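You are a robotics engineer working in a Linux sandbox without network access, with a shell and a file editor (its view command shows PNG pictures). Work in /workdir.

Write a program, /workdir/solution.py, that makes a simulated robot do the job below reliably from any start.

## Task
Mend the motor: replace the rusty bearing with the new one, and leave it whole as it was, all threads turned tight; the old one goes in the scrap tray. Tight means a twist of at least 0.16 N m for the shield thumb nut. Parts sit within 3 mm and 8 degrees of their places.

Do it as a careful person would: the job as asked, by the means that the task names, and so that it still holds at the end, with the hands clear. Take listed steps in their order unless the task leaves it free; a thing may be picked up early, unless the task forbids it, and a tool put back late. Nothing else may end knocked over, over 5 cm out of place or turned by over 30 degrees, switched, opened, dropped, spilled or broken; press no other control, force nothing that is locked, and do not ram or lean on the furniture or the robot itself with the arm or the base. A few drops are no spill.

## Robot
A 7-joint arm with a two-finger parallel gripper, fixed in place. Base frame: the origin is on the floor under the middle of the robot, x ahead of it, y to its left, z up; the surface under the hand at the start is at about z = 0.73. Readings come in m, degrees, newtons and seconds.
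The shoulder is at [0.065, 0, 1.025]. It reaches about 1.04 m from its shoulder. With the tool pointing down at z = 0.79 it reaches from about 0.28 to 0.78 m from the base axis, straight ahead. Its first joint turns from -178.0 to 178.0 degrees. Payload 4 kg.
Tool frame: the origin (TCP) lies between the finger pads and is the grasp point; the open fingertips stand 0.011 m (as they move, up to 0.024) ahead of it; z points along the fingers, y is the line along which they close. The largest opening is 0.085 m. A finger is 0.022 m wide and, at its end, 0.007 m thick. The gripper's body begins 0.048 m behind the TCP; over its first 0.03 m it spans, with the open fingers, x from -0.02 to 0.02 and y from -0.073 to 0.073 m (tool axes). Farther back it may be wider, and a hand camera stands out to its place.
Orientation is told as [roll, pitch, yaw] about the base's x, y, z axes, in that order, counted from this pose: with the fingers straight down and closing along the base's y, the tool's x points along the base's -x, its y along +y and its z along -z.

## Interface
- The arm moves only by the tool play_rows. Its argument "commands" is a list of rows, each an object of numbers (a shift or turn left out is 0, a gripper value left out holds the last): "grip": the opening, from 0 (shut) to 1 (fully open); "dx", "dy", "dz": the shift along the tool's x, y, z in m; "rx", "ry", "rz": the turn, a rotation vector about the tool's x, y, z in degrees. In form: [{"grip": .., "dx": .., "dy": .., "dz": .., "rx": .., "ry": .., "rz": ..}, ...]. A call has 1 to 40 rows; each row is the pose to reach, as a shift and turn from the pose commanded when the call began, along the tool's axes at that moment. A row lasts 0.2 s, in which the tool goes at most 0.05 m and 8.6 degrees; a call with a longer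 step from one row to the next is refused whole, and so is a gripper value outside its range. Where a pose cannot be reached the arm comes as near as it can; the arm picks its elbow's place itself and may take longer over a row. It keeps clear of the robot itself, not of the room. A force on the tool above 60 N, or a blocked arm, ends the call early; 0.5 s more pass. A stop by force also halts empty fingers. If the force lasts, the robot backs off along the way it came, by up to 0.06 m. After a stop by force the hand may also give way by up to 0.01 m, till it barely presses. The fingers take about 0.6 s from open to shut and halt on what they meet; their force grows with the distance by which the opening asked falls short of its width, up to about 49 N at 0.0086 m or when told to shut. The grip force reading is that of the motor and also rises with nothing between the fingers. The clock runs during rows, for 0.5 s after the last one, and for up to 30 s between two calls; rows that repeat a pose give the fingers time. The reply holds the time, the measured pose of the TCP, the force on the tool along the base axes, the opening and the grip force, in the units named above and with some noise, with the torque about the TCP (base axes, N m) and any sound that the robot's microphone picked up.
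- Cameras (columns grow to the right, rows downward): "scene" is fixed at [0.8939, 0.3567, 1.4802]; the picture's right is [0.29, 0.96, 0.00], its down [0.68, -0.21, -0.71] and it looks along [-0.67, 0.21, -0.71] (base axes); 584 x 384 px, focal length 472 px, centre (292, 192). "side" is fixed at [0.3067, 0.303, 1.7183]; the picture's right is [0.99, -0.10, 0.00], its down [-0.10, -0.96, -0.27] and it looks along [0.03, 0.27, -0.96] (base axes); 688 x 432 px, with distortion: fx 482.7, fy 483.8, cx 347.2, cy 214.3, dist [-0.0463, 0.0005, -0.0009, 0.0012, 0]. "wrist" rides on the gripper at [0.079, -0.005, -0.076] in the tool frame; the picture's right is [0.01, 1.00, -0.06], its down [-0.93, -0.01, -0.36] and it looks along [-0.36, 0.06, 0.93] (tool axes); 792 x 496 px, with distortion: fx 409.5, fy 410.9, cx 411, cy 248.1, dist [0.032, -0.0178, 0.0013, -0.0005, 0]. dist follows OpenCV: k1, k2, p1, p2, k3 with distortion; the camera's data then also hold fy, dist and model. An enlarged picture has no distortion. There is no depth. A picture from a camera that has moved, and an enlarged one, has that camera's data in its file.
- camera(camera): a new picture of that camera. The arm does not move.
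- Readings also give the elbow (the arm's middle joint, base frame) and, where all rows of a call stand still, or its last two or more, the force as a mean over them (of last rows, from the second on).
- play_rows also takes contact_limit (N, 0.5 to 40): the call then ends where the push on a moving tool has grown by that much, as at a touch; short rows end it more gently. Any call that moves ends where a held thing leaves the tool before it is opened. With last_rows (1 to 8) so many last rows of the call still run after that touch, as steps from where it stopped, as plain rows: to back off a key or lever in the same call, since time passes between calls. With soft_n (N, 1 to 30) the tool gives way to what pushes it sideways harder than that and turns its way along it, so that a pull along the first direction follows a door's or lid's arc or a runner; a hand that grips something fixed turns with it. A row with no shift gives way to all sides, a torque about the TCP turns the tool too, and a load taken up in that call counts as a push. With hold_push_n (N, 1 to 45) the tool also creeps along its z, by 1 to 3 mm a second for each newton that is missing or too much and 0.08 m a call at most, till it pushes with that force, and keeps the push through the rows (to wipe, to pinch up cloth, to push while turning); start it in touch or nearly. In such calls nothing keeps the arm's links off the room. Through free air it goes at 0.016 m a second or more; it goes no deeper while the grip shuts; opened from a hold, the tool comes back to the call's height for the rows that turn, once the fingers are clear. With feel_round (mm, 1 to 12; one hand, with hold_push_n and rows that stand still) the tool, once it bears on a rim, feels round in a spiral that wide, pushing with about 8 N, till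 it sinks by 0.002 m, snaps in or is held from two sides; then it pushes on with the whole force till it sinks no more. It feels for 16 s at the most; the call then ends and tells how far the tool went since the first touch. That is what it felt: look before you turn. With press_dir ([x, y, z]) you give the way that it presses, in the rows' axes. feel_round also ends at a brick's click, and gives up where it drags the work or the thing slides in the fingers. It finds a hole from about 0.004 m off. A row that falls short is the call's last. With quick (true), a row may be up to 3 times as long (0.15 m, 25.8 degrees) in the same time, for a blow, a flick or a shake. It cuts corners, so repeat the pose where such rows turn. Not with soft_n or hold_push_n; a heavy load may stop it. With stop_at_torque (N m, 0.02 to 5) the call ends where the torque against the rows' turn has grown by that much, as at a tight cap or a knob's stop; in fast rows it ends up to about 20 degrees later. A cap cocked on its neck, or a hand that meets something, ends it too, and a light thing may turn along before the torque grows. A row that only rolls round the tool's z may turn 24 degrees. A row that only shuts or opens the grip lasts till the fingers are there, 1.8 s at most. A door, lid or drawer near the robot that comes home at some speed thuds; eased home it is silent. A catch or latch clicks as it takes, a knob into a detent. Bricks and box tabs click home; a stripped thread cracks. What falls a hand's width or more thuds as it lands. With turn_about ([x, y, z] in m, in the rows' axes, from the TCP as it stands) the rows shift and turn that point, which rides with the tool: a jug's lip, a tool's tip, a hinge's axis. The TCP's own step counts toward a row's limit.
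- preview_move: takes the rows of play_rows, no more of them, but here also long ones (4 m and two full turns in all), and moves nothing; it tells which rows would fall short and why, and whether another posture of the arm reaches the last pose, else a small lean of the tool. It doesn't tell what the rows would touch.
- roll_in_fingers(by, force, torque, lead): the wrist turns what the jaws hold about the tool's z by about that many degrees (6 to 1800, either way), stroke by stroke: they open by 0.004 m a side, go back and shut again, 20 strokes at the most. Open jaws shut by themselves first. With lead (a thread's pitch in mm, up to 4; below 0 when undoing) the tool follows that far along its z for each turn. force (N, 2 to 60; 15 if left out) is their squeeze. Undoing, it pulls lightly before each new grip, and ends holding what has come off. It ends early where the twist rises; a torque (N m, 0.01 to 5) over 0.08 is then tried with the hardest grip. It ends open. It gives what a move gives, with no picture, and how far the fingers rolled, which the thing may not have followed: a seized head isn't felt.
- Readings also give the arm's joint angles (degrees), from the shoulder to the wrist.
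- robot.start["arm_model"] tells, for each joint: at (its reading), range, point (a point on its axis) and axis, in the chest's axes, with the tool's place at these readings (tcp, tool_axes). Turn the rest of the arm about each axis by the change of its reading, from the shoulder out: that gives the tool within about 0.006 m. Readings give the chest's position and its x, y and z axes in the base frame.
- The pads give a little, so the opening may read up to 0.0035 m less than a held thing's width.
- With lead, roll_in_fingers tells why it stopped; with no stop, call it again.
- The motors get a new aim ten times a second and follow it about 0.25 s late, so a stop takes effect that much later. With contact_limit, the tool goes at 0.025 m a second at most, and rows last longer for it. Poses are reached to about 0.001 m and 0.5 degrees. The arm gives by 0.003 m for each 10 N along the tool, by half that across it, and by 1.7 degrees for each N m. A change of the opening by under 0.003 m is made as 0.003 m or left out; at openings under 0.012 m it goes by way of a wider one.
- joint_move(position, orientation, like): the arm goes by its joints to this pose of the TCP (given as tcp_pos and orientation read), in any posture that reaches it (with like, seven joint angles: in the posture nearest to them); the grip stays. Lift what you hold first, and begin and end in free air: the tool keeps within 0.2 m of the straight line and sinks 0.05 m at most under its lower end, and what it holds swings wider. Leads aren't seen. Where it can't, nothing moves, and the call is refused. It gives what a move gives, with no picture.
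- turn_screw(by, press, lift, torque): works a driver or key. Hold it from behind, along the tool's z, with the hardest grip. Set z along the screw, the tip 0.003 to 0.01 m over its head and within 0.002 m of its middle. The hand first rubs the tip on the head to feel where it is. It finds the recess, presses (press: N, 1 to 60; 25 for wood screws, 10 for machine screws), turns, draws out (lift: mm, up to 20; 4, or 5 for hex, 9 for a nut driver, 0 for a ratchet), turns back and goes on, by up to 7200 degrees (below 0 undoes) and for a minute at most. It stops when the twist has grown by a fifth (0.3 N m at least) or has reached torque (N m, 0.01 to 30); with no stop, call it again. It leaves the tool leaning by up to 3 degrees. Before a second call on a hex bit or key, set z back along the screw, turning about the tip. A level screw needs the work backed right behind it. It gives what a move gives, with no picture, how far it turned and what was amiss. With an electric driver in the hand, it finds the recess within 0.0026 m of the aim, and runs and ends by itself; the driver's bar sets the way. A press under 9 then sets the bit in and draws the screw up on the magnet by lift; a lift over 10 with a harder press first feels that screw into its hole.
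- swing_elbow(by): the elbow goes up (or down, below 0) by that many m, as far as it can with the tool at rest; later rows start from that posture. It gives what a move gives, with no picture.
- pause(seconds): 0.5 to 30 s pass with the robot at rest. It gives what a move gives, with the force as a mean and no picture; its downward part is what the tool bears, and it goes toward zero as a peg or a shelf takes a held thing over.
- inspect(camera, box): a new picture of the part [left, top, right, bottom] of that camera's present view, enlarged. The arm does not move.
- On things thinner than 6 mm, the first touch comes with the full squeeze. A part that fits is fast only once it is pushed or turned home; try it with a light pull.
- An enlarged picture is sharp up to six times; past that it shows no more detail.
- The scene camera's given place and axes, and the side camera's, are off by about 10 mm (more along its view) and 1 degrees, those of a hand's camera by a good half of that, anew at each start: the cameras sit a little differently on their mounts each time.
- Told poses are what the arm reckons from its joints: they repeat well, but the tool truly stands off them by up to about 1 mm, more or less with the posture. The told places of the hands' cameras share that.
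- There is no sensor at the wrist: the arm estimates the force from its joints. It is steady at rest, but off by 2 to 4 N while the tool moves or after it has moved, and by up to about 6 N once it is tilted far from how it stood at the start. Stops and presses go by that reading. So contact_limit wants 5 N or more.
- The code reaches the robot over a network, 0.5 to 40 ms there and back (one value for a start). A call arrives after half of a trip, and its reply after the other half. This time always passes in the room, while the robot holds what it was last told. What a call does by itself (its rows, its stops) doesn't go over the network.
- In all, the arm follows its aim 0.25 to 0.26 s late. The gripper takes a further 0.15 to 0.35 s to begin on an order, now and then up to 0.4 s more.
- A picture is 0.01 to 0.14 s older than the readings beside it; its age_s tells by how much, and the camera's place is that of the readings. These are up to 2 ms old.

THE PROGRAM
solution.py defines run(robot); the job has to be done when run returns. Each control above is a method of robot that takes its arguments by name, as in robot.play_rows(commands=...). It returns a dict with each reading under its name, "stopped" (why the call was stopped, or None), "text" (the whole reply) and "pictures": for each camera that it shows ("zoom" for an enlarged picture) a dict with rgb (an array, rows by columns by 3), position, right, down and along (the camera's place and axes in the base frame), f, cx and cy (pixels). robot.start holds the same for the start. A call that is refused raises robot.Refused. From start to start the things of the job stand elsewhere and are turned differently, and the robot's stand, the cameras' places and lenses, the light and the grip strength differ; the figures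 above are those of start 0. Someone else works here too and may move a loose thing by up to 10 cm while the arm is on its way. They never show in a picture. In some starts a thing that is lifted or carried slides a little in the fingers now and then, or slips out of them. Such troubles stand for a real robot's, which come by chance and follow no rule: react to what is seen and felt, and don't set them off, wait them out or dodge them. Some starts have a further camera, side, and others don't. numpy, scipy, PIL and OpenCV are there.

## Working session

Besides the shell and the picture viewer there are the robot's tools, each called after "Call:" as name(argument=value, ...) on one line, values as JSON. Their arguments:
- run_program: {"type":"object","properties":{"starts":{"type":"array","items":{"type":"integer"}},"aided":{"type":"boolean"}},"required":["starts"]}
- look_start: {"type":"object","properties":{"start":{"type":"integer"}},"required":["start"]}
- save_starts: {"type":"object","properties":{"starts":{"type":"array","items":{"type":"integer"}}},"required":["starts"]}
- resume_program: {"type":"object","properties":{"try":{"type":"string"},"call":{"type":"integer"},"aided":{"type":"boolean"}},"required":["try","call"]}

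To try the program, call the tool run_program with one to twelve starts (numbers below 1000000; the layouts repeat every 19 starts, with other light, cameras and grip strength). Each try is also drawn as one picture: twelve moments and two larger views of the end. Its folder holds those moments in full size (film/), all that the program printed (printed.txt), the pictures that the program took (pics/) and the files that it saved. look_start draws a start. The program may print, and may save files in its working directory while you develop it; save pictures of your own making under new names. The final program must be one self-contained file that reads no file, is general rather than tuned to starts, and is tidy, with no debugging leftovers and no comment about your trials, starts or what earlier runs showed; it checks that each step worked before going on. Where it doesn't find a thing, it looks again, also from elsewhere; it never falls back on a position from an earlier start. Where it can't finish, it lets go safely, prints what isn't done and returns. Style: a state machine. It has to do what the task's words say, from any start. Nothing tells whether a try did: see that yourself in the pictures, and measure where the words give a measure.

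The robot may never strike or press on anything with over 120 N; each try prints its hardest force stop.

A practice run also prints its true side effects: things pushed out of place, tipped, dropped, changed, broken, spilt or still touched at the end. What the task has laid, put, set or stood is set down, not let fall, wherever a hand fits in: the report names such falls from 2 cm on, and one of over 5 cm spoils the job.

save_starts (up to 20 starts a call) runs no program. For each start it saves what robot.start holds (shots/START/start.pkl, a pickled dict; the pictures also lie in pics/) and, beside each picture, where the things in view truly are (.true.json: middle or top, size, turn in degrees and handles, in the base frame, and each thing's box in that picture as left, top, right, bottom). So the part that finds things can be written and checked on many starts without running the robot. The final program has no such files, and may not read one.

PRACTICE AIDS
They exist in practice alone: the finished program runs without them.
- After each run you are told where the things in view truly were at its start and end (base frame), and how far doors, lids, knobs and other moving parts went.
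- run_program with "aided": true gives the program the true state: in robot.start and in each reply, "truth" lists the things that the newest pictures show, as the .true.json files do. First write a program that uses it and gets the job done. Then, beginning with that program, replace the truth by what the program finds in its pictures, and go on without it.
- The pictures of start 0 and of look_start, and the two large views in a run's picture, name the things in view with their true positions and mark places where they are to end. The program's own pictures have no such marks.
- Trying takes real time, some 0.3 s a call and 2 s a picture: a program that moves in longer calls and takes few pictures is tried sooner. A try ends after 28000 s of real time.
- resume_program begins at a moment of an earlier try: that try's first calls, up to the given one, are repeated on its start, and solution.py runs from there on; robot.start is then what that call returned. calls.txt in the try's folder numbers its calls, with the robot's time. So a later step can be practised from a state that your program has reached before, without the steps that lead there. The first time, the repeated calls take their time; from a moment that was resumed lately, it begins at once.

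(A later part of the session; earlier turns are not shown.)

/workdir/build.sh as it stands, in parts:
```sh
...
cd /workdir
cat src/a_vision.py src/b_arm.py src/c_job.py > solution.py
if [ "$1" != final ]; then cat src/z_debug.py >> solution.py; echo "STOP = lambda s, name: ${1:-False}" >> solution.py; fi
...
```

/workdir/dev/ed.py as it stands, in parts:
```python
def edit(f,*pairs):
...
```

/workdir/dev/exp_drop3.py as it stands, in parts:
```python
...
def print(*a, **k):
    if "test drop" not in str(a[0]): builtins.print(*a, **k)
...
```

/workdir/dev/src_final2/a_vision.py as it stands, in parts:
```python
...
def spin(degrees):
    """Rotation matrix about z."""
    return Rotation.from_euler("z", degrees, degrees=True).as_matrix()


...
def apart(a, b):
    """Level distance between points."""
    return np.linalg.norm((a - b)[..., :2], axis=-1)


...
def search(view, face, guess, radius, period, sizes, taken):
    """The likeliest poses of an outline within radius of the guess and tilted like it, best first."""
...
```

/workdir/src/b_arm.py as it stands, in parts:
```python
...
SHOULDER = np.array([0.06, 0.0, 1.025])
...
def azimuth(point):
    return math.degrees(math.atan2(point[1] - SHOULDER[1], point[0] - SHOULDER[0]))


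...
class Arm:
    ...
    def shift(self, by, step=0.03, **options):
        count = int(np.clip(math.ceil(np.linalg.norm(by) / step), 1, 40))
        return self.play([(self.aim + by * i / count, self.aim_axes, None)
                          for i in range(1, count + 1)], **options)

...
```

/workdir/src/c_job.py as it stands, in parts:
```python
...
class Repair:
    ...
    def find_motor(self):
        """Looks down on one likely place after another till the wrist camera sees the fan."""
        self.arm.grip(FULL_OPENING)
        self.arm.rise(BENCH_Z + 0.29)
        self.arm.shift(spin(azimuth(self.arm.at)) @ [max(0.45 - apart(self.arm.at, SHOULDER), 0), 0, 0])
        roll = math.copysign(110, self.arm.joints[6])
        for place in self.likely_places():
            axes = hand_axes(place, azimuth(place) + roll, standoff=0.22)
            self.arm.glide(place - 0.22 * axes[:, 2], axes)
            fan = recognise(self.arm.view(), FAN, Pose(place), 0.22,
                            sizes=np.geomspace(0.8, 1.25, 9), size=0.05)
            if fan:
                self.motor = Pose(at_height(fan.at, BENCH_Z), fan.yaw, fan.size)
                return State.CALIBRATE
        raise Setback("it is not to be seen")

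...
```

View /tmp/m.png

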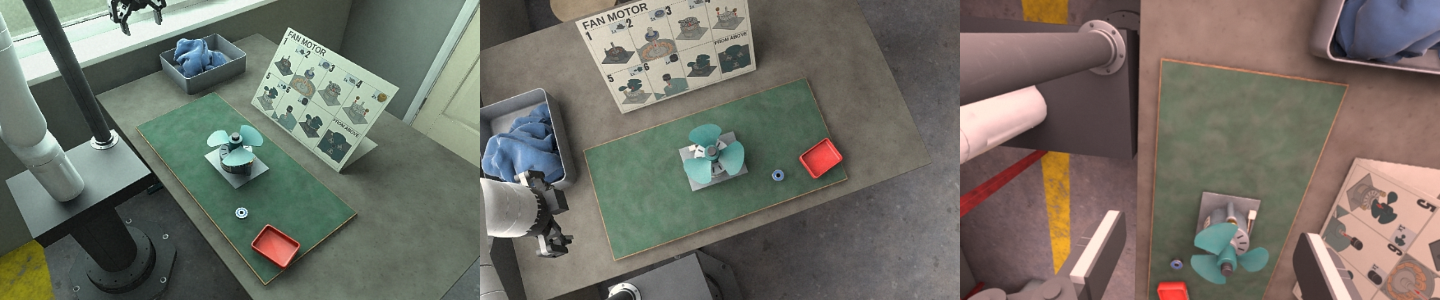

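```bash
cd /workdir && python3 - <<'E'
import sys; sys.path.insert(0,'dev')
from ed import edit
edit('c_job.py',
("""        self.arm.shift(spin(azimuth(self.arm.at)) @ [max(0.45 - apart(self.arm.at, SHOULDER), 0), 0, 0])
""","""        swing = np.clip(azimuth(self.arm.at), -70, 70) - azimuth(self.arm.at)  # off the post beside the arm
        self.arm.shift((spin(swing) - np.eye(3)) @ (self.arm.at - SHOULDER))
"""))
E
./build.sh 'name=="calibrate"'; ls shots | tr '\n' ' '; python3 - <<'E'
import pickle,glob,re,collections
c=collections.Counter()
for f in sorted(glob.glob('/workdir/runs/0[2-4]*/rec.pkl')):
    for n,k,r in pickle.load(open(f,'rb')):
        t=r if isinstance(r,str) else r.get('text','')
        if 'out of reach' in t or isinstance(r,str):
            m=re.search(r'\(row \d+: ([^;]*);',t); c[f.split('/')[-2],n,m[1] if m else t[:70],None if isinstance(r,str) else tuple(round(x,1) for x in r['tcp_pos'])]+=1
for k,v in c.items(): print(k,v)
E
```

```text
1705 solution.py
0 1 10 11 12 13 14 15 16 17 18 19 2 20 21 22 23 24 25 26 27 28 29 3 30 31 32 33 34 35 36 37 39 4 5 6 7 8 9 ('020_start44', 'swing_elbow', 't: 238.4\ntcp_pos: [0.4215, 0.601, 0.9242]\norientation: [-0.4, 0.8, -14', (0.4, 0.6, 0.9)) 1
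('020_start46', 'swing_elbow', 't: 166.7\ntcp_pos: [0.3212, 0.5408, 0.8579]\norientation: [0.0, -0.1, -1', (0.3, 0.5, 0.9)) 1
('020_start46', 'swing_elbow', 't: 237.8\ntcp_pos: [0.3863, 0.4338, 0.9437]\norientation: [0.0, 0.0, -16', (0.4, 0.4, 0.9)) 1
('020_start50', 'swing_elbow', 't: 171.7\ntcp_pos: [0.3189, 0.5772, 0.865]\norientation: [-0.1, 0.0, -17', (0.3, 0.6, 0.9)) 1
('020_start58', 'swing_elbow', 't: 155.0\ntcp_pos: [0.144, 0.6474, 0.8729]\norientation: [-0.1, 0.0, -16', (0.1, 0.6, 0.9)) 1
('020_start58', 'swing_elbow', 't: 180.5\ntcp_pos: [0.1441, 0.6477, 0.8707]\norientation: [0.0, 0.0, -16', (0.1, 0.6, 0.9)) 1
('020_start6', 'swing_elbow', 't: 8.1\ntcp_pos: [0.3515, 0.5872, 1.0298]\norientation: [0.2, 0.0, -6.5]', (0.4, 0.6, 1.0)) 1
('020_start6', 'swing_elbow', 't: 13.4\ntcp_pos: [0.3544, 0.5218, 1.0]\norientation: [-0.1, -0.2, -7.0]', (0.4, 0.5, 1.0)) 1
('020_start6', 'swing_elbow', 't: 176.7\ntcp_pos: [0.4221, 0.6012, 0.8622]\norientation: [0.0, 0.0, -17', (0.4, 0.6, 0.9)) 1
('021_start42', 'swing_elbow', 't: 20.4\ntcp_pos: [0.3179, 0.5094, 0.9996]\norientation: [-0.2, 0.1, 170', (0.3, 0.5, 1.0)) 1
('021_start42', 'swing_elbow', 't: 25.6\ntcp_pos: [0.2931, 0.3616, 0.9595]\norientation: [-0.1, 0.0, 170', (0.3, 0.4, 1.0)) 1
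('021_start42', 'play_rows', "the arm would meet the robot's body", (0.1, 0.4, 0.9)) 1
('021_start47', 'swing_elbow', 't: 21.4\ntcp_pos: [0.1932, 0.7163, 0.9998]\norientation: [-10.5, 3.3, -1', (0.2, 0.7, 1.0)) 1
('021_start47', 'swing_elbow', 't: 104.7\ntcp_pos: [0.4168, 0.5041, 0.9298]\norientation: [-0.1, 59.8, -', (0.4, 0.5, 0.9)) 1
('021_start47', 'swing_elbow', 't: 120.6\ntcp_pos: [0.4203, 0.5213, 0.9556]\norientation: [0.1, 0.1, -17', (0.4, 0.5, 1.0)) 1
('021_start47', 'swing_elbow', 't: 130.8\ntcp_pos: [0.4206, 0.5217, 0.9245]\norientation: [0.0, 0.0, -92', (0.4, 0.5, 0.9)) 1
('021_start47', 'swing_elbow', 't: 135.5\ntcp_pos: [0.4204, 0.5214, 0.9242]\norientation: [-0.1, -0.1, -', (0.4, 0.5, 0.9)) 1
('021_start47', 'swing_elbow', 't: 149.9\ntcp_pos: [0.4211, 0.5214, 0.9245]\norientation: [0.0, -0.1, 76', (0.4, 0.5, 0.9)) 1
('021_start47', 'swing_elbow', 't: 165.7\ntcp_pos: [0.4182, 0.5117, 0.8613]\norientation: [-39.9, -0.2, ', (0.4, 0.5, 0.9)) 1
('021_start47', 'swing_elbow', 't: 183.3\ntcp_pos: [0.4207, 0.5214, 0.956]\norientation: [-0.2, 0.0, -17', (0.4, 0.5, 1.0)) 1
('022_start42', 'swing_elbow', 't: 19.3\ntcp_pos: [0.3179, 0.5096, 1.0]\norientation: [-0.2, 0.0, 170.6]', (0.3, 0.5, 1.0)) 1
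('022_start42', 'swing_elbow', 't: 24.6\ntcp_pos: [0.2926, 0.3616, 0.9604]\norientation: [-0.1, 0.0, 170', (0.3, 0.4, 1.0)) 1
('022_start42', 'swing_elbow', 't: 104.7\ntcp_pos: [0.3531, 0.307, 0.9332]\norientation: [-34.0, 34.4, -', (0.4, 0.3, 0.9)) 1
('022_start42', 'swing_elbow', 't: 108.5\ntcp_pos: [0.3341, 0.3089, 0.9334]\norientation: [-0.1, 60.1, -', (0.3, 0.3, 0.9)) 1
('022_start42', 'swing_elbow', 't: 165.5\ntcp_pos: [0.3329, 0.3128, 0.8424]\norientation: [-41.5, 27.8, ', (0.3, 0.3, 0.8)) 1
('022_start42', 'swing_elbow', 't: 169.9\ntcp_pos: [0.3344, 0.3092, 0.808]\norientation: [0.2, 59.9, -59', (0.3, 0.3, 0.8)) 1
('022_start42', 'swing_elbow', 't: 347.7\ntcp_pos: [0.4377, 0.3922, 0.9313]\norientation: [0.1, 0.1, 177', (0.4, 0.4, 0.9)) 1
('022_start42', 'swing_elbow', 't: 382.1\ntcp_pos: [0.4452, 0.4284, 0.9344]\norientation: [-30.1, -10.3,', (0.4, 0.4, 0.9)) 1
('022_start42', 'swing_elbow', 't: 389.2\ntcp_pos: [0.443, 0.5011, 0.9348]\norientation: [-0.2, 60.2, -4', (0.4, 0.5, 0.9)) 1
('022_start42', 'swing_elbow', 't: 408.2\ntcp_pos: [0.4301, 0.5125, 0.9658]\norientation: [-0.1, -0.1, 1', (0.4, 0.5, 1.0)) 1
('022_start42', 'swing_elbow', 't: 452.4\ntcp_pos: [0.4428, 0.5005, 0.8078]\norientation: [-0.7, 60.1, -', (0.4, 0.5, 0.8)) 1
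('022_start42', 'swing_elbow', 't: 469.6\ntcp_pos: [0.43, 0.5118, 0.9657]\norientation: [0.0, -0.1, 177.', (0.4, 0.5, 1.0)) 1
('022_start42', 'swing_elbow', 't: 491.2\ntcp_pos: [0.2407, 0.4351, 0.9279]\norientation: [0.0, 0.0, 116', (0.2, 0.4, 0.9)) 1
('022_start42', 'swing_elbow', 't: 592.1\ntcp_pos: [0.3935, 0.2999, 0.931]\norientation: [-0.1, 0.0, 177', (0.4, 0.3, 0.9)) 1
('022_start42', 'swing_elbow', 't: 702.4\ntcp_pos: [0.5861, 0.3251, 0.8347]\norientation: [0.0, 0.0, -76', (0.6, 0.3, 0.8)) 1
('022_start43', 'swing_elbow', 't: 7.3\ntcp_pos: [0.1845, 0.5505, 1.0304]\norientation: [0.1, -0.1, 7.0]', (0.2, 0.6, 1.0)) 1
('022_start43', 'swing_elbow', 't: 108.7\ntcp_pos: [0.2396, 0.4383, 0.9257]\norientation: [-36.2, 30.5, ', (0.2, 0.4, 0.9)) 1
('022_start43', 'swing_elbow', 't: 112.9\ntcp_pos: [0.2114, 0.431, 0.9265]\norientation: [-0.4, 59.9, -4', (0.2, 0.4, 0.9)) 1
('022_start43', 'swing_elbow', 't: 151.1\ntcp_pos: [0.1967, 0.4414, 0.9214]\norientation: [-0.2, 0.0, 14', (0.2, 0.4, 0.9)) 1
('022_start43', 'swing_elbow', 't: 172.2\ntcp_pos: [0.2078, 0.4331, 0.839]\norientation: [-41.6, 27.8, -', (0.2, 0.4, 0.8)) 1
('022_start43', 'swing_elbow', 't: 364.3\ntcp_pos: [0.3174, 0.5499, 0.9244]\norientation: [-0.2, -0.1, -', (0.3, 0.5, 0.9)) 1
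('022_start43', 'swing_elbow', 't: 398.5\ntcp_pos: [0.3178, 0.5847, 0.9279]\norientation: [-30.0, -6.5, ', (0.3, 0.6, 0.9)) 1
('022_start43', 'swing_elbow', 't: 403.6\ntcp_pos: [0.3099, 0.6177, 0.9278]\norientation: [-36.1, 30.3, ', (0.3, 0.6, 0.9)) 1
('022_start43', 'swing_elbow', 't: 469.1\ntcp_pos: [0.3027, 0.6469, 0.8063]\norientation: [-0.2, 60.2, -', (0.3, 0.6, 0.8)) 1
('022_start43', 'swing_elbow', 't: 488.3\ntcp_pos: [0.2868, 0.6504, 0.9642]\norientation: [-1.7, 1.1, -1', (0.3, 0.7, 1.0)) 1
('022_start43', 'swing_elbow', 't: 614.9\ntcp_pos: [0.2971, 0.4543, 0.9243]\norientation: [-0.1, 0.0, -1', (0.3, 0.5, 0.9)) 1
('022_start43', 'swing_elbow', 't: 984.5\ntcp_pos: [0.1208, 0.5421, 0.8611]\norientation: [-0.1, 0.0, -1', (0.1, 0.5, 0.9)) 1
('022_start43', 'swing_elbow', 't: 1043.9\ntcp_pos: [0.2356, 0.5662, 0.9239]\norientation: [0.0, -0.1, -', (0.2, 0.6, 0.9)) 1
('022_start44', 'swing_elbow', 't: 102.4\ntcp_pos: [0.3687, 0.4708, 0.9299]\norientation: [-29.9, 32.7, ', (0.4, 0.5, 0.9)) 1
('022_start44', 'swing_elbow', 't: 106.4\ntcp_pos: [0.3247, 0.4653, 0.9295]\norientation: [0.1, 59.9, -3', (0.3, 0.5, 0.9)) 1
('022_start44', 'swing_elbow', 't: 144.2\ntcp_pos: [0.3126, 0.4748, 0.924]\norientation: [-0.1, -0.1, 14', (0.3, 0.5, 0.9)) 1
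('022_start44', 'swing_elbow', 't: 165.5\ntcp_pos: [0.3218, 0.4678, 0.8386]\norientation: [-41.4, 27.9, ', (0.3, 0.5, 0.8)) 1
('022_start44', 'swing_elbow', 't: 169.9\ntcp_pos: [0.3249, 0.4654, 0.8048]\norientation: [-0.5, 59.9, -', (0.3, 0.5, 0.8)) 1
('022_start44', 'swing_elbow', 't: 186.6\ntcp_pos: [0.3118, 0.4766, 0.9632]\norientation: [-0.2, -0.2, -', (0.3, 0.5, 1.0)) 1
('022_start44', 'swing_elbow', 't: 366.9\ntcp_pos: [0.4209, 0.6017, 0.9276]\norientation: [0.1, 1.0, -11', (0.4, 0.6, 0.9)) 1
('022_start44', 'swing_elbow', 't: 395.9\ntcp_pos: [0.081, 0.4568, 0.9242]\norientation: [0.1, 0.0, 34.3', (0.1, 0.5, 0.9)) 1
('022_start44', 'swing_elbow', 't: 432.8\ntcp_pos: [0.0998, 0.5603, 0.9628]\norientation: [-0.1, 0.0, -1', (0.1, 0.6, 1.0)) 1
('022_start44', 'swing_elbow', 't: 443.5\ntcp_pos: [0.1, 0.5603, 0.9236]\norientation: [0.2, 0.1, -93.1]', (0.1, 0.6, 0.9)) 1
('022_start44', 'swing_elbow', 't: 453.2\ntcp_pos: [0.0997, 0.5598, 0.9239]\norientation: [0.0, 0.0, 20.', (0.1, 0.6, 0.9)) 1
('022_start44', 'swing_elbow', 't: 488.8\ntcp_pos: [0.0999, 0.5607, 0.9627]\norientation: [0.0, 0.0, -17', (0.1, 0.6, 1.0)) 1
('022_start44', 'swing_elbow', 't: 643.9\ntcp_pos: [0.472, 0.4854, 0.9275]\norientation: [0.0, 0.1, -175', (0.5, 0.5, 0.9)) 1
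('022_start44', 'swing_elbow', 't: 1246.9\ntcp_pos: [0.421, 0.6014, 0.8615]\norientation: [-0.1, 0.1, -1', (0.4, 0.6, 0.9)) 1
('022_start46', 'swing_elbow', 't: 67.9\ntcp_pos: [0.4117, 0.5322, 0.9222]\norientation: [0.2, 0.1, 3.0]', (0.4, 0.5, 0.9)) 1
('022_start46', 'swing_elbow', 't: 117.3\ntcp_pos: [0.3265, 0.4247, 0.9214]\norientation: [0.4, 59.9, -3', (0.3, 0.4, 0.9)) 1
('022_start46', 'swing_elbow', 't: 134.9\ntcp_pos: [0.3133, 0.4358, 0.963]\norientation: [0.1, 0.0, -166', (0.3, 0.4, 1.0)) 1
('022_start46', 'swing_elbow', 't: 156.3\ntcp_pos: [0.3121, 0.4358, 0.9159]\norientation: [0.0, 0.1, 140', (0.3, 0.4, 0.9)) 1
('022_start46', 'swing_elbow', 't: 177.0\ntcp_pos: [0.3228, 0.427, 0.8373]\norientation: [-41.5, 27.8, -', (0.3, 0.4, 0.8)) 1
('022_start46', 'swing_elbow', 't: 357.0\ntcp_pos: [0.3846, 0.5914, 0.9197]\norientation: [0.0, -0.1, -1', (0.4, 0.6, 0.9)) 1
('022_start46', 'swing_elbow', 't: 447.3\ntcp_pos: [0.4492, 0.6135, 0.8051]\norientation: [0.1, 60.2, 15', (0.4, 0.6, 0.8)) 1
('022_start46', 'swing_elbow', 't: 584.6\ntcp_pos: [0.4007, 0.532, 0.9194]\norientation: [0.1, 0.1, -167', (0.4, 0.5, 0.9)) 1
('022_start48', 'swing_elbow', 't: 6.7\ntcp_pos: [0.3209, -0.4965, 1.0306]\norientation: [-0.1, -0.2, 7.', (0.3, -0.5, 1.0)) 1
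('022_start48', 'swing_elbow', 't: 106.8\ntcp_pos: [0.447, -0.4925, 0.9277]\norientation: [0.0, 60.1, 39', (0.4, -0.5, 0.9)) 1
('022_start48', 'swing_elbow', 't: 133.3\ntcp_pos: [0.4328, -0.5018, 0.9221]\norientation: [0.0, 0.0, -1', (0.4, -0.5, 0.9)) 1
('022_start48', 'swing_elbow', 't: 157.7\ntcp_pos: [0.4437, -0.4941, 0.8428]\norientation: [41.6, 28.0, ', (0.4, -0.5, 0.8)) 1
('022_start48', 'swing_elbow', 't: 161.9\ntcp_pos: [0.4473, -0.4922, 0.8108]\norientation: [0.0, 59.9, 3', (0.4, -0.5, 0.8)) 1
('022_start48', 'swing_elbow', 't: 341.2\ntcp_pos: [0.3212, -0.6246, 0.9254]\norientation: [0.0, -0.1, 7', (0.3, -0.6, 0.9)) 1
('022_start48', 'swing_elbow', 't: 377.1\ntcp_pos: [0.2745, -0.6021, 0.9289]\norientation: [-19.6, 2.5, ', (0.3, -0.6, 0.9)) 1
('022_start48', 'swing_elbow', 't: 381.6\ntcp_pos: [0.2357, -0.5744, 0.9291]\norientation: [-29.0, 28.6,', (0.2, -0.6, 0.9)) 1
('022_start48', 'swing_elbow', 't: 386.2\ntcp_pos: [0.1968, -0.5472, 0.9292]\norientation: [0.1, 60.0, 1', (0.2, -0.5, 0.9)) 1
('022_start48', 'swing_elbow', 't: 421.2\ntcp_pos: [0.2118, -0.5563, 0.9223]\norientation: [0.1, 0.1, 59', (0.2, -0.6, 0.9)) 1
('022_start48', 'swing_elbow', 't: 426.3\ntcp_pos: [0.2117, -0.556, 0.9221]\norientation: [0.0, 0.0, -19', (0.2, -0.6, 0.9)) 1
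('022_start48', 'swing_elbow', 't: 445.2\ntcp_pos: [0.205, -0.5526, 0.8824]\norientation: [-31.7, -14.1,', (0.2, -0.6, 0.9)) 1
('022_start48', 'swing_elbow', 't: 450.9\ntcp_pos: [0.2004, -0.5493, 0.8421]\norientation: [-41.3, 27.8,', (0.2, -0.5, 0.8)) 1
('022_start48', 'swing_elbow', 't: 486.6\ntcp_pos: [0.3347, -0.4332, 0.9222]\norientation: [-0.1, 0.0, 1', (0.3, -0.4, 0.9)) 1
('022_start48', 'swing_elbow', 't: 588.8\ntcp_pos: [0.265, -0.6136, 0.9251]\norientation: [0.0, 0.0, 75.', (0.3, -0.6, 0.9)) 1
('022_start58', 'swing_elbow', 't: 71.3\ntcp_pos: [0.1876, 0.5824, 0.9387]\norientation: [-3.6, 14.6, -0', (0.2, 0.6, 0.9)) 1
('022_start58', 'swing_elbow', 't: 119.0\ntcp_pos: [0.1472, 0.5226, 0.9382]\norientation: [0.1, 59.9, -1', (0.1, 0.5, 0.9)) 1
('022_start58', 'swing_elbow', 't: 136.9\ntcp_pos: [0.1313, 0.5285, 0.9707]\norientation: [0.0, -0.1, -1', (0.1, 0.5, 1.0)) 1
('022_start58', 'swing_elbow', 't: 157.8\ntcp_pos: [0.132, 0.5291, 0.9329]\norientation: [-0.2, -0.2, 16', (0.1, 0.5, 0.9)) 1
('022_start58', 'swing_elbow', 't: 179.1\ntcp_pos: [0.1441, 0.524, 0.8475]\norientation: [-41.7, 27.7, -', (0.1, 0.5, 0.8)) 1
('022_start58', 'swing_elbow', 't: 183.8\ntcp_pos: [0.1473, 0.5229, 0.8128]\norientation: [0.1, 59.9, -1', (0.1, 0.5, 0.8)) 1
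('022_start58', 'swing_elbow', 't: 201.5\ntcp_pos: [0.1314, 0.5286, 0.9716]\norientation: [0.0, 0.2, -16', (0.1, 0.5, 1.0)) 1
('022_start58', 'swing_elbow', 't: 377.2\ntcp_pos: [0.2289, 0.6391, 0.9362]\norientation: [0.0, 0.1, -16', (0.2, 0.6, 0.9)) 1
('022_start58', 'swing_elbow', 't: 411.5\ntcp_pos: [0.2304, 0.6496, 0.9392]\norientation: [-20.6, -2.0, ', (0.2, 0.6, 0.9)) 1
('022_start58', 'swing_elbow', 't: 416.4\ntcp_pos: [0.2232, 0.6579, 0.939]\norientation: [-32.1, 28.0, -', (0.2, 0.7, 0.9)) 1
('023_start41', 'swing_elbow', 't: 20.1\ntcp_pos: [0.4125, 0.5235, 0.9999]\norientation: [0.0, 0.2, 163.', (0.4, 0.5, 1.0)) 1
('023_start45', 'swing_elbow', 't: 19.7\ntcp_pos: [0.3795, 0.5599, 1.0002]\norientation: [0.0, 0.1, 167.', (0.4, 0.6, 1.0)) 1
('023_start45', 'swing_elbow', 't: 24.6\ntcp_pos: [0.3479, 0.4129, 0.96]\norientation: [0.1, 0.1, 167.9]', (0.3, 0.4, 1.0)) 1
('023_start47', 'swing_elbow', 't: 21.1\ntcp_pos: [0.1933, 0.7164, 0.9999]\norientation: [-10.6, 3.5, -1', (0.2, 0.7, 1.0)) 1
('023_start47', 'swing_elbow', 't: 25.8\ntcp_pos: [0.2129, 0.5674, 0.9601]\norientation: [-0.1, -0.2, -1', (0.2, 0.6, 1.0)) 1
('024_start41', 'swing_elbow', 't: 20.0\ntcp_pos: [0.412, 0.5236, 1.0002]\norientation: [0.1, 0.1, 163.6', (0.4, 0.5, 1.0)) 1
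('024_start41', 'swing_elbow', 't: 134.2\ntcp_pos: [0.44, 0.446, 0.9321]\norientation: [-0.1, 0.1, 117.2', (0.4, 0.4, 0.9)) 1
('024_start41', 'swing_elbow', 't: 241.3\ntcp_pos: [0.1739, 0.4923, 0.9355]\norientation: [0.1, 0.0, 177', (0.2, 0.5, 0.9)) 1
('024_start41', 'swing_elbow', 't: 449.8\ntcp_pos: [0.5182, 0.4246, 0.9353]\norientation: [-0.1, 0.1, 17', (0.5, 0.4, 0.9)) 1
('024_start45', 'swing_elbow', 't: 19.4\ntcp_pos: [0.3794, 0.5595, 1.0003]\norientation: [0.1, 0.1, 168.', (0.4, 0.6, 1.0)) 1
('024_start45', 'swing_elbow', 't: 24.1\ntcp_pos: [0.348, 0.4126, 0.9602]\norientation: [0.1, 0.1, 168.0', (0.3, 0.4, 1.0)) 1
('024_start45', 'swing_elbow', 't: 251.9\ntcp_pos: [0.1733, 0.4721, 1.0078]\norientation: [0.0, 0.2, -17', (0.2, 0.5, 1.0)) 1
('024_start45', 'swing_elbow', 't: 370.5\ntcp_pos: [0.5025, 0.4673, 0.9257]\norientation: [-0.1, 0.1, -1', (0.5, 0.5, 0.9)) 1
('024_start45', 'swing_elbow', 't: 374.9\ntcp_pos: [0.5027, 0.4676, 0.8351]\norientation: [0.0, 0.1, -17', (0.5, 0.5, 0.8)) 1
('024_start45', 'swing_elbow', 't: 500.6\ntcp_pos: [0.2678, 0.4259, 0.9522]\norientation: [0.1, 0.0, -96', (0.3, 0.4, 1.0)) 1
('024_start45', 'swing_elbow', 't: 505.8\ntcp_pos: [0.2903, 0.4342, 0.936]\norientation: [0.0, 0.1, -18.', (0.3, 0.4, 0.9)) 1
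('024_start45', 'swing_elbow', 't: 509.9\ntcp_pos: [0.3085, 0.441, 0.923]\norientation: [0.1, 0.1, 44.4]', (0.3, 0.4, 0.9)) 1
('024_start47', 'swing_elbow', 't: 22.1\ntcp_pos: [0.1935, 0.7167, 1.0001]\norientation: [-10.4, 3.4, -1', (0.2, 0.7, 1.0)) 1
('024_start47', 'swing_elbow', 't: 251.8\ntcp_pos: [0.405, 0.6164, 0.9276]\norientation: [-1.8, 1.2, -17', (0.4, 0.6, 0.9)) 1
('024_start47', 'swing_elbow', 't: 255.8\ntcp_pos: [0.4047, 0.6173, 0.8237]\norientation: [0.0, 0.2, -17', (0.4, 0.6, 0.8)) 1
('024_start47', 'swing_elbow', 't: 402.1\ntcp_pos: [-0.0001, 0.6169, 0.9965]\norientation: [0.0, -0.2, -', (-0.0, 0.6, 1.0)) 1
('024_start47', 'swing_elbow', 't: 538.6\ntcp_pos: [0.3309, 0.5211, 0.9243]\norientation: [-24.6, -3.7, ', (0.3, 0.5, 0.9)) 1
('024_start47', 'swing_elbow', 't: 542.7\ntcp_pos: [0.3171, 0.5146, 0.9243]\norientation: [-33.3, 27.3, ', (0.3, 0.5, 0.9)) 1
('024_start47', 'swing_elbow', 't: 547.0\ntcp_pos: [0.3041, 0.5084, 0.9241]\norientation: [-0.1, 60.0, -', (0.3, 0.5, 0.9)) 1
< truncated lines 121-734 >
...11]\norientation: [0.1, 0.0, -5.4]', (0.3, 0.5, 1.0)) 1
('036_start125', 'swing_elbow', 't: 119.5\ntcp_pos: [0.0591, 0.4861, 0.946]\norientation: [-5.8, 29.7, -1', (0.1, 0.5, 0.9)) 1
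('036_start125', 'swing_elbow', 't: 123.3\ntcp_pos: [0.0667, 0.4907, 0.9671]\norientation: [0.0, 0.0, -16', (0.1, 0.5, 1.0)) 1
('036_start125', 'swing_elbow', 't: 340.3\ntcp_pos: [0.4539, 0.5227, 0.9287]\norientation: [0.0, 0.0, -17', (0.5, 0.5, 0.9)) 1
('036_start125', 'swing_elbow', 't: 478.0\ntcp_pos: [0.3807, 0.5407, 0.9674]\norientation: [0.0, 0.0, -16', (0.4, 0.5, 1.0)) 1
('037_start101', 'swing_elbow', 't: 256.0\ntcp_pos: [0.4205, 0.5984, 0.9275]\norientation: [0.0, 1.0, -11', (0.4, 0.6, 0.9)) 1
('037_start101', 'swing_elbow', 't: 260.7\ntcp_pos: [0.1389, 0.5017, 0.9275]\norientation: [0.2, 0.1, -11', (0.1, 0.5, 0.9)) 1
('037_start125', 'swing_elbow', 't: 6.8\ntcp_pos: [0.3166, 0.5428, 1.0306]\norientation: [-0.1, 0.0, -5.3', (0.3, 0.5, 1.0)) 1
('037_start125', 'swing_elbow', 't: 254.4\ntcp_pos: [0.1165, 0.4274, 0.9282]\norientation: [0.0, 0.0, -10', (0.1, 0.4, 0.9)) 1
('037_start125', 'swing_elbow', 't: 464.5\ntcp_pos: [0.1519, 0.43, 0.9257]\norientation: [0.1, 0.2, 40.1]', (0.2, 0.4, 0.9)) 1
('037_start125', 'swing_elbow', 't: 475.1\ntcp_pos: [0.1569, 0.4355, 0.8216]\norientation: [0.2, 20.1, 40', (0.2, 0.4, 0.8)) 1
('037_start125', 'swing_elbow', 't: 542.0\ntcp_pos: [0.205, 0.4275, 0.9251]\norientation: [21.4, 22.4, 7.', (0.2, 0.4, 0.9)) 1
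('037_start125', 'swing_elbow', 't: 593.9\ntcp_pos: [0.2175, 0.4228, 0.8091]\norientation: [-0.2, 59.9, -', (0.2, 0.4, 0.8)) 1
('037_start125', 'swing_elbow', 't: 669.7\ntcp_pos: [0.2646, 0.5324, 0.9261]\norientation: [0.0, 0.0, 130', (0.3, 0.5, 0.9)) 1
('037_start125', 'swing_elbow', 't: 775.3\ntcp_pos: [0.4385, 0.4512, 0.9285]\norientation: [0.0, 0.1, 179', (0.4, 0.5, 0.9)) 1
('038_start101', 'swing_elbow', 't: 259.7\ntcp_pos: [0.4208, 0.5992, 0.9276]\norientation: [0.3, 1.1, -11', (0.4, 0.6, 0.9)) 1
('038_start101', 'swing_elbow', 't: 264.1\ntcp_pos: [0.1441, 0.497, 0.9272]\norientation: [-0.1, 0.0, -11', (0.1, 0.5, 0.9)) 1
('038_start125', 'swing_elbow', 't: 7.0\ntcp_pos: [0.3168, 0.5433, 1.0301]\norientation: [0.1, -0.1, -5.2', (0.3, 0.5, 1.0)) 1
('038_start125', 'swing_elbow', 't: 248.5\ntcp_pos: [0.1163, 0.4266, 0.9285]\norientation: [0.2, 0.1, -10', (0.1, 0.4, 0.9)) 1
('039_start101', 'swing_elbow', 't: 259.3\ntcp_pos: [0.4208, 0.6007, 0.9281]\norientation: [0.3, 1.0, -11', (0.4, 0.6, 0.9)) 1
('039_start101', 'swing_elbow', 't: 263.7\ntcp_pos: [0.1445, 0.4978, 0.9276]\norientation: [0.1, 0.1, -11', (0.1, 0.5, 0.9)) 1
('039_start101', 'swing_elbow', 't: 440.7\ntcp_pos: [0.1508, 0.4927, 0.8223]\norientation: [0.2, 20.0, -3', (0.2, 0.5, 0.8)) 1
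('039_start101', 'swing_elbow', 't: 621.4\ntcp_pos: [0.492, 0.5592, 0.9274]\norientation: [-1.7, 1.2, 174', (0.5, 0.6, 0.9)) 1
('039_start101', 'swing_elbow', 't: 625.2\ntcp_pos: [0.4921, 0.5594, 0.8298]\norientation: [-0.1, 0.0, 17', (0.5, 0.6, 0.8)) 1
('039_start101', 'swing_elbow', 't: 640.9\ntcp_pos: [0.4923, 0.5595, 0.9237]\norientation: [-1.8, 0.8, 17', (0.5, 0.6, 0.9)) 1
('039_start125', 'swing_elbow', 't: 7.0\ntcp_pos: [0.3164, 0.5433, 1.0302]\norientation: [0.0, 0.1, -5.2]', (0.3, 0.5, 1.0)) 1
('039_start125', 'swing_elbow', 't: 256.1\ntcp_pos: [0.1174, 0.4271, 0.9283]\norientation: [0.1, 0.1, -10', (0.1, 0.4, 0.9)) 1
('039_start125', 'swing_elbow', 't: 415.1\ntcp_pos: [0.2132, 0.3894, 0.9259]\norientation: [0.0, 0.0, -99', (0.2, 0.4, 0.9)) 1
('039_start125', 'swing_elbow', 't: 458.7\ntcp_pos: [0.2092, 0.3955, 0.9253]\norientation: [0.2, 0.0, -99', (0.2, 0.4, 0.9)) 1
('039_start125', 'swing_elbow', 't: 610.4\ntcp_pos: [0.4384, 0.4508, 0.9288]\norientation: [0.1, 0.2, -17', (0.4, 0.5, 0.9)) 1
('041_start303', 'swing_elbow', 't: 18.6\ntcp_pos: [0.3716, -0.2885, 1.0]\norientation: [0.1, -0.2, -156.', (0.4, -0.3, 1.0)) 1
('041_start303', 'swing_elbow', 't: 245.1\ntcp_pos: [0.2748, -0.4425, 0.9063]\norientation: [0.0, 0.1, 83', (0.3, -0.4, 0.9)) 1
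('041_start303', 'swing_elbow', 't: 378.3\ntcp_pos: [0.4177, -0.4856, 0.9009]\norientation: [0.8, -0.6, 8', (0.4, -0.5, 0.9)) 1
('041_start303', 'swing_elbow', 't: 961.3\ntcp_pos: [0.3988, -0.3594, 0.903]\norientation: [0.0, 0.1, 82.', (0.4, -0.4, 0.9)) 1
('041_start311', 'swing_elbow', 't: 18.5\ntcp_pos: [0.3817, 0.5648, 1.0003]\norientation: [0.0, 0.2, 168.', (0.4, 0.6, 1.0)) 1
('041_start311', 'swing_elbow', 't: 246.9\ntcp_pos: [0.4786, 0.3895, 0.9257]\norientation: [0.0, 0.0, -17', (0.5, 0.4, 0.9)) 1
('041_start311', 'swing_elbow', 't: 384.7\ntcp_pos: [0.4955, 0.533, 0.9253]\norientation: [-0.2, -0.1, -1', (0.5, 0.5, 0.9)) 1
('044_start303', 'swing_elbow', 't: 925.5\ntcp_pos: [0.3991, -0.3583, 0.9047]\norientation: [0.1, 0.1, 82', (0.4, -0.4, 0.9)) 1
('044_start303', 'swing_elbow', 't: 995.2\ntcp_pos: [0.3992, -0.3574, 0.9035]\norientation: [0.0, 0.1, 82', (0.4, -0.4, 0.9)) 1
('046_start303', 'swing_elbow', 't: 828.2\ntcp_pos: [0.3998, -0.3588, 0.9041]\norientation: [0.1, 0.3, 83', (0.4, -0.4, 0.9)) 1
('046_start303', 'swing_elbow', 't: 905.6\ntcp_pos: [0.3991, -0.358, 0.9037]\norientation: [0.0, 0.0, 82.', (0.4, -0.4, 0.9)) 1
('046_start303', 'swing_elbow', 't: 931.8\ntcp_pos: [0.4065, -0.3025, 0.9035]\norientation: [-0.1, 0.0, 2', (0.4, -0.3, 0.9)) 1
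('046_start303', 'swing_elbow', 't: 1007.4\ntcp_pos: [0.4065, -0.302, 0.9036]\norientation: [0.0, 0.1, 22', (0.4, -0.3, 0.9)) 1
('046_start303', 'swing_elbow', 't: 1117.2\ntcp_pos: [0.4064, -0.3012, 0.9029]\norientation: [0.0, 0.1, 2', (0.4, -0.3, 0.9)) 1
('046_start303', 'swing_elbow', 't: 1207.2\ntcp_pos: [0.4065, -0.3, 0.9033]\norientation: [-0.1, 0.0, 23.', (0.4, -0.3, 0.9)) 1
('046_start303', 'swing_elbow', 't: 1319.7\ntcp_pos: [0.3988, -0.3548, 0.9034]\norientation: [0.1, 0.0, 8', (0.4, -0.4, 0.9)) 1
('046_start303', 'swing_elbow', 't: 1345.3\ntcp_pos: [0.406, -0.2992, 0.9034]\norientation: [0.1, 0.1, 22', (0.4, -0.3, 0.9)) 1
('047_start312', 'swing_elbow', 't: 19.6\ntcp_pos: [0.2632, 0.6036, 0.9999]\norientation: [-0.1, 0.0, 178', (0.3, 0.6, 1.0)) 1
('047_start312', 'swing_elbow', 't: 71.2\ntcp_pos: [0.4097, 0.5321, 0.9213]\norientation: [0.1, 0.2, 2.7]', (0.4, 0.5, 0.9)) 1
('047_start312', 'swing_elbow', 't: 253.2\ntcp_pos: [0.384, 0.4351, 0.9181]\norientation: [0.0, 0.1, -166', (0.4, 0.4, 0.9)) 1
('047_start312', 'swing_elbow', 't: 388.2\ntcp_pos: [0.3764, 0.6034, 0.9185]\norientation: [-0.1, 0.0, -1', (0.4, 0.6, 0.9)) 1
('047_start312', 'swing_elbow', 't: 392.5\ntcp_pos: [0.3762, 0.6033, 0.8293]\norientation: [0.0, 0.0, -16', (0.4, 0.6, 0.8)) 1
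('047_start313', 'swing_elbow', 't: 253.5\ntcp_pos: [0.3244, 0.5277, 0.9268]\norientation: [0.0, 0.0, 174', (0.3, 0.5, 0.9)) 1
('047_start313', 'swing_elbow', 't: 392.0\ntcp_pos: [0.4047, 0.6154, 0.9258]\norientation: [-1.6, 1.0, -1', (0.4, 0.6, 0.9)) 1
('047_start314', 'swing_elbow', 't: 22.1\ntcp_pos: [0.3096, -0.4055, 1.0002]\norientation: [0.0, -0.1, -1', (0.3, -0.4, 1.0)) 1
('047_start314', 'swing_elbow', 't: 254.3\ntcp_pos: [0.1767, -0.5494, 0.9251]\norientation: [0.0, 0.0, 75', (0.2, -0.5, 0.9)) 1
('047_start314', 'swing_elbow', 't: 447.7\ntcp_pos: [0.328, -0.6255, 0.9246]\norientation: [-0.1, -0.2, 7', (0.3, -0.6, 0.9)) 1
('047_start314', 'swing_elbow', 't: 912.3\ntcp_pos: [0.3201, -0.4889, 0.9226]\norientation: [0.0, 0.1, 75', (0.3, -0.5, 0.9)) 1
('047_start314', 'swing_elbow', 't: 972.4\ntcp_pos: [0.3206, -0.4896, 0.9224]\norientation: [0.1, 0.0, 75', (0.3, -0.5, 0.9)) 1
('047_start315', 'swing_elbow', 't: 7.6\ntcp_pos: [0.3292, 0.5293, 1.0303]\norientation: [-0.1, -0.1, -6.', (0.3, 0.5, 1.0)) 1
('047_start315', 'swing_elbow', 't: 68.9\ntcp_pos: [0.4647, 0.5285, 0.9317]\norientation: [0.0, 25.1, -79', (0.5, 0.5, 0.9)) 1
('047_start315', 'swing_elbow', 't: 252.6\ntcp_pos: [0.4984, 0.5544, 0.9284]\norientation: [-2.0, 2.3, -1', (0.5, 0.6, 0.9)) 1
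('047_start315', 'swing_elbow', 't: 387.0\ntcp_pos: [0.4388, 0.4506, 0.9287]\norientation: [0.0, 0.1, -17', (0.4, 0.5, 0.9)) 1
('047_start316', 'swing_elbow', 't: 249.6\ntcp_pos: [0.3899, 0.6236, 0.9299]\norientation: [-1.6, 1.2, -1', (0.4, 0.6, 0.9)) 1
('047_start316', 'swing_elbow', 't: 389.8\ntcp_pos: [0.3748, 0.4718, 0.9292]\norientation: [0.2, -0.2, -1', (0.4, 0.5, 0.9)) 1
('047_start316', 'swing_elbow', 't: 393.8\ntcp_pos: [0.3748, 0.4715, 0.8326]\norientation: [0.1, -0.1, -1', (0.4, 0.5, 0.8)) 1
('047_start317', 'swing_elbow', 't: 7.0\ntcp_pos: [0.4199, 0.427, 1.0298]\norientation: [0.0, 0.1, -20.1]', (0.4, 0.4, 1.0)) 1
('047_start317', 'swing_elbow', 't: 70.2\ntcp_pos: [0.5688, 0.3666, 0.9363]\norientation: [0.0, 25.0, -24', (0.6, 0.4, 0.9)) 1
('047_start317', 'swing_elbow', 't: 151.3\ntcp_pos: [0.4899, 0.414, 0.9292]\norientation: [0.0, 0.0, 105.', (0.5, 0.4, 0.9)) 1
('047_start317', 'swing_elbow', 't: 257.8\ntcp_pos: [0.4917, 0.2826, 0.9329]\norientation: [-0.1, 0.0, 16', (0.5, 0.3, 0.9)) 1
('047_start317', 'swing_elbow', 't: 391.3\ntcp_pos: [0.5716, 0.4428, 0.9334]\norientation: [0.0, 0.1, 165', (0.6, 0.4, 0.9)) 1
('047_start318', 'swing_elbow', 't: 251.9\ntcp_pos: [-0.0868, 0.6054, 0.9046]\norientation: [-0.1, -0.1, ', (-0.1, 0.6, 0.9)) 1
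('047_start318', 'swing_elbow', 't: 386.5\ntcp_pos: [-0.0512, 0.6414, 0.9046]\norientation: [0.0, 0.0, -1', (-0.1, 0.6, 0.9)) 1
('047_start319', 'swing_elbow', 't: 6.9\ntcp_pos: [0.3626, 0.4892, 1.0301]\norientation: [0.1, -0.1, -11.', (0.4, 0.5, 1.0)) 1
('047_start319', 'swing_elbow', 't: 270.4\ntcp_pos: [0.5226, 0.5227, 0.9263]\norientation: [-0.7, 0.8, -1', (0.5, 0.5, 0.9)) 1
('047_start319', 'swing_elbow', 't: 406.1\ntcp_pos: [0.4787, 0.5468, 0.9263]\norientation: [0.1, 0.0, -17', (0.5, 0.5, 0.9)) 1
('047_start319', 'swing_elbow', 't: 423.5\ntcp_pos: [0.1697, 0.4655, 1.0085]\norientation: [0.1, 0.0, -17', (0.2, 0.5, 1.0)) 1
('047_start320', 'swing_elbow', 't: 19.8\ntcp_pos: [0.3266, 0.5352, 1.0]\norientation: [0.0, 0.0, 171.0]\n', (0.3, 0.5, 1.0)) 1
('047_start320', 'swing_elbow', 't: 68.2\ntcp_pos: [0.4586, 0.4177, 0.9312]\norientation: [0.0, 25.1, -14', (0.5, 0.4, 0.9)) 1
('047_start320', 'swing_elbow', 't: 147.9\ntcp_pos: [0.3735, 0.4512, 0.9259]\norientation: [0.1, -0.2, 11', (0.4, 0.5, 0.9)) 1
('047_start320', 'swing_elbow', 't: 275.7\ntcp_pos: [0.4043, 0.3278, 0.9289]\norientation: [0.0, 0.1, 176', (0.4, 0.3, 0.9)) 1
('047_start320', 'swing_elbow', 't: 410.1\ntcp_pos: [0.4486, 0.4915, 0.9294]\norientation: [0.0, 0.0, 176', (0.4, 0.5, 0.9)) 1
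('047_start320', 'swing_elbow', 't: 1041.1\ntcp_pos: [0.1086, 0.5476, 0.9649]\norientation: [-0.1, 0.4, 1', (0.1, 0.5, 1.0)) 1
('047_start321', 'swing_elbow', 't: 19.3\ntcp_pos: [0.3446, 0.5535, 1.0]\norientation: [0.1, 0.1, 170.4]\n', (0.3, 0.6, 1.0)) 1
('047_start321', 'swing_elbow', 't: 72.0\ntcp_pos: [0.4811, 0.4573, 0.9338]\norientation: [0.0, 0.1, -5.8', (0.5, 0.5, 0.9)) 1
('047_start321', 'swing_elbow', 't: 151.3\ntcp_pos: [0.3929, 0.4823, 0.9268]\norientation: [0.0, 0.1, 124', (0.4, 0.5, 0.9)) 1
('047_start321', 'swing_elbow', 't: 260.0\ntcp_pos: [0.4342, 0.5887, 0.9289]\norientation: [-0.8, 0.8, -1', (0.4, 0.6, 0.9)) 1
('047_start321', 'swing_elbow', 't: 265.0\ntcp_pos: [0.4345, 0.5896, 0.831]\norientation: [0.0, 0.0, -175', (0.4, 0.6, 0.8)) 1
('047_start321', 'swing_elbow', 't: 400.6\ntcp_pos: [0.4627, 0.5295, 0.9298]\norientation: [0.0, 0.2, -17', (0.5, 0.5, 0.9)) 1
('047_start321', 'swing_elbow', 't: 405.0\ntcp_pos: [0.4625, 0.5298, 0.831]\norientation: [0.0, 0.1, -175', (0.5, 0.5, 0.8)) 1
('047_start322', 'swing_elbow', 't: 21.6\ntcp_pos: [0.3653, -0.2881, 1.0001]\norientation: [0.1, -0.1, -1', (0.4, -0.3, 1.0)) 1
('047_start322', 'swing_elbow', 't: 75.0\ntcp_pos: [0.3373, -0.482, 0.909]\norientation: [0.2, 24.9, 173.', (0.3, -0.5, 0.9)) 1
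('047_start322', 'swing_elbow', 't: 149.0\ntcp_pos: [0.3919, -0.4148, 0.9041]\norientation: [-0.1, -0.1, ', (0.4, -0.4, 0.9)) 1
('047_start322', 'swing_elbow', 't: 252.7\ntcp_pos: [0.2746, -0.443, 0.9069]\norientation: [0.1, 0.0, 83.', (0.3, -0.4, 0.9)) 1
('047_start322', 'swing_elbow', 't: 383.4\ntcp_pos: [0.4187, -0.4911, 0.9067]\norientation: [0.0, 0.1, 83', (0.4, -0.5, 0.9)) 1
('047_start322', 'swing_elbow', 't: 816.4\ntcp_pos: [0.3994, -0.3596, 0.9041]\norientation: [0.0, 0.1, 83', (0.4, -0.4, 0.9)) 1
('047_start322', 'swing_elbow', 't: 872.5\ntcp_pos: [0.4001, -0.3596, 0.9043]\norientation: [-0.2, 0.3, 8', (0.4, -0.4, 0.9)) 1
('047_start322', 'swing_elbow', 't: 934.3\ntcp_pos: [0.3991, -0.3588, 0.9036]\norientation: [0.1, -0.2, 8', (0.4, -0.4, 0.9)) 1
('047_start322', 'swing_elbow', 't: 1259.5\ntcp_pos: [0.3996, -0.3575, 0.9045]\norientation: [0.1, -0.2, ', (0.4, -0.4, 0.9)) 1
('047_start323', 'swing_elbow', 't: 23.4\ntcp_pos: [0.2543, 0.5145, 0.9602]\norientation: [0.1, 0.1, -178', (0.3, 0.5, 1.0)) 1
('047_start323', 'swing_elbow', 't: 248.9\ntcp_pos: [0.4296, 0.5895, 0.9188]\norientation: [0.1, 0.1, -17', (0.4, 0.6, 0.9)) 1
('047_start323', 'swing_elbow', 't: 382.4\ntcp_pos: [0.3662, 0.4776, 0.9192]\norientation: [0.1, 0.2, -17', (0.4, 0.5, 0.9)) 1
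('049_start324', 'swing_elbow', 't: 71.5\ntcp_pos: [0.2254, 0.6137, 0.9394]\norientation: [0.0, -0.1, 125', (0.2, 0.6, 0.9)) 1
('049_start324', 'swing_elbow', 't: 256.5\ntcp_pos: [0.2155, 0.6883, 0.936]\norientation: [-2.6, 1.4, -16', (0.2, 0.7, 0.9)) 1
('049_start324', 'swing_elbow', 't: 395.8\ntcp_pos: [0.2152, 0.5567, 0.9357]\norientation: [0.1, 0.1, -16', (0.2, 0.6, 0.9)) 1
('049_start324', 'swing_elbow', 't: 521.8\ntcp_pos: [0.2357, 0.4863, 0.9325]\norientation: [0.2, 0.0, -85', (0.2, 0.5, 0.9)) 1
('049_start324', 'swing_elbow', 't: 759.6\ntcp_pos: [0.0243, 0.6212, 0.8685]\norientation: [-0.1, 0.0, -1', (0.0, 0.6, 0.9)) 1
('049_start327', 'play_rows', "the arm would meet the robot's body", (0.0, 0.4, 1.1)) 1
('049_start327', 'swing_elbow', 't: 20.1\ntcp_pos: [0.3116, 0.4348, 0.9502]\norientation: [0.0, 0.1, -100', (0.3, 0.4, 1.0)) 1
('049_start327', 'swing_elbow', 't: 27.0\ntcp_pos: [0.3253, 0.5135, 1.0002]\norientation: [-0.1, 0.0, 170', (0.3, 0.5, 1.0)) 1
('049_start327', 'swing_elbow', 't: 74.7\ntcp_pos: [0.4379, 0.3834, 0.9348]\norientation: [0.1, 24.9, -92', (0.4, 0.4, 0.9)) 1
('049_start327', 'swing_elbow', 't: 249.5\ntcp_pos: [0.3949, 0.3021, 0.9313]\norientation: [-0.2, 0.1, 17', (0.4, 0.3, 0.9)) 1
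('049_start327', 'swing_elbow', 't: 382.0\ntcp_pos: [0.4429, 0.4577, 0.9315]\norientation: [0.0, 0.1, 177', (0.4, 0.5, 0.9)) 1
('049_start327', 'swing_elbow', 't: 1223.7\ntcp_pos: [0.1506, 0.5292, 0.9659]\norientation: [0.0, -0.1, 1', (0.2, 0.5, 1.0)) 1
('049_start327', 'swing_elbow', 't: 1229.8\ntcp_pos: [0.1451, 0.5265, 0.9283]\norientation: [0.0, 0.1, -1', (0.1, 0.5, 0.9)) 1
('049_start329', 'swing_elbow', 't: 262.9\ntcp_pos: [0.4211, 0.6013, 0.9272]\norientation: [0.3, 1.1, -11', (0.4, 0.6, 0.9)) 1
('049_start329', 'swing_elbow', 't: 430.8\ntcp_pos: [0.4926, 0.5608, 0.9272]\norientation: [-2.3, 2.0, -1', (0.5, 0.6, 0.9)) 1
('049_start329', 'swing_elbow', 't: 1241.9\ntcp_pos: [0.4207, 0.6006, 0.9445]\norientation: [-0.3, 0.4, -', (0.4, 0.6, 0.9)) 1
```

Call:
save_starts(starts=[1000,1001,1002,1003,1004,1005,1006,1007,1008,1009,1010,1011,1012,1031,1050,1069,1088,1107,1126,1145])

```text
shots/1000: start.pkl, pics/000_scene.true.json, pics/000_wrist.true.json, pics/000_side.true.json
shots/1001: start.pkl, pics/000_scene.true.json, pics/000_wrist.true.json, pics/000_side.true.json
shots/1002: start.pkl, pics/000_scene.true.json, pics/000_wrist.true.json, pics/000_side.true.json
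shots/1003: start.pkl, pics/000_scene.true.json, pics/000_wrist.true.json, pics/000_side.true.json
shots/1004: start.pkl, pics/000_scene.true.json, pics/000_wrist.true.json, pics/000_side.true.json
shots/1005: start.pkl, pics/000_scene.true.json, pics/000_wrist.true.json, pics/000_side.true.json
shots/1006: start.pkl, pics/000_scene.true.json, pics/000_wrist.true.json, pics/000_side.true.json
shots/1007: start.pkl, pics/000_scene.true.json, pics/000_wrist.true.json, pics/000_side.true.json
shots/1008: start.pkl, pics/000_scene.true.json, pics/000_wrist.true.json, pics/000_side.true.json
shots/1009: start.pkl, pics/000_scene.true.json, pics/000_wrist.true.json, pics/000_side.true.json
shots/1010: start.pkl, pics/000_scene.true.json, pics/000_wrist.true.json, pics/000_side.true.json
shots/1011: start.pkl, pics/000_scene.true.json, pics/000_wrist.true.json, pics/000_side.true.json
shots/1012: start.pkl, pics/000_scene.true.json, pics/000_wrist.true.json, pics/000_side.true.json
shots/1031: start.pkl, pics/000_scene.true.json, pics/000_wrist.true.json, pics/000_side.true.json
shots/1050: start.pkl, pics/000_scene.true.json, pics/000_wrist.true.json, pics/000_side.true.json
shots/1069: start.pkl, pics/000_scene.true.json, pics/000_wrist.true.json, pics/000_side.true.json
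shots/1088: start.pkl, pics/000_scene.true.json, pics/000_wrist.true.json, pics/000_side.true.json
shots/1107: start.pkl, pics/000_scene.true.json, pics/000_wrist.true.json, pics/000_side.true.json
shots/1126: start.pkl, pics/000_scene.true.json, pics/000_wrist.true.json, pics/000_side.true.json
shots/1145: start.pkl, pics/000_scene.true.json, pics/000_wrist.true.json, pics/000_side.true.json
```

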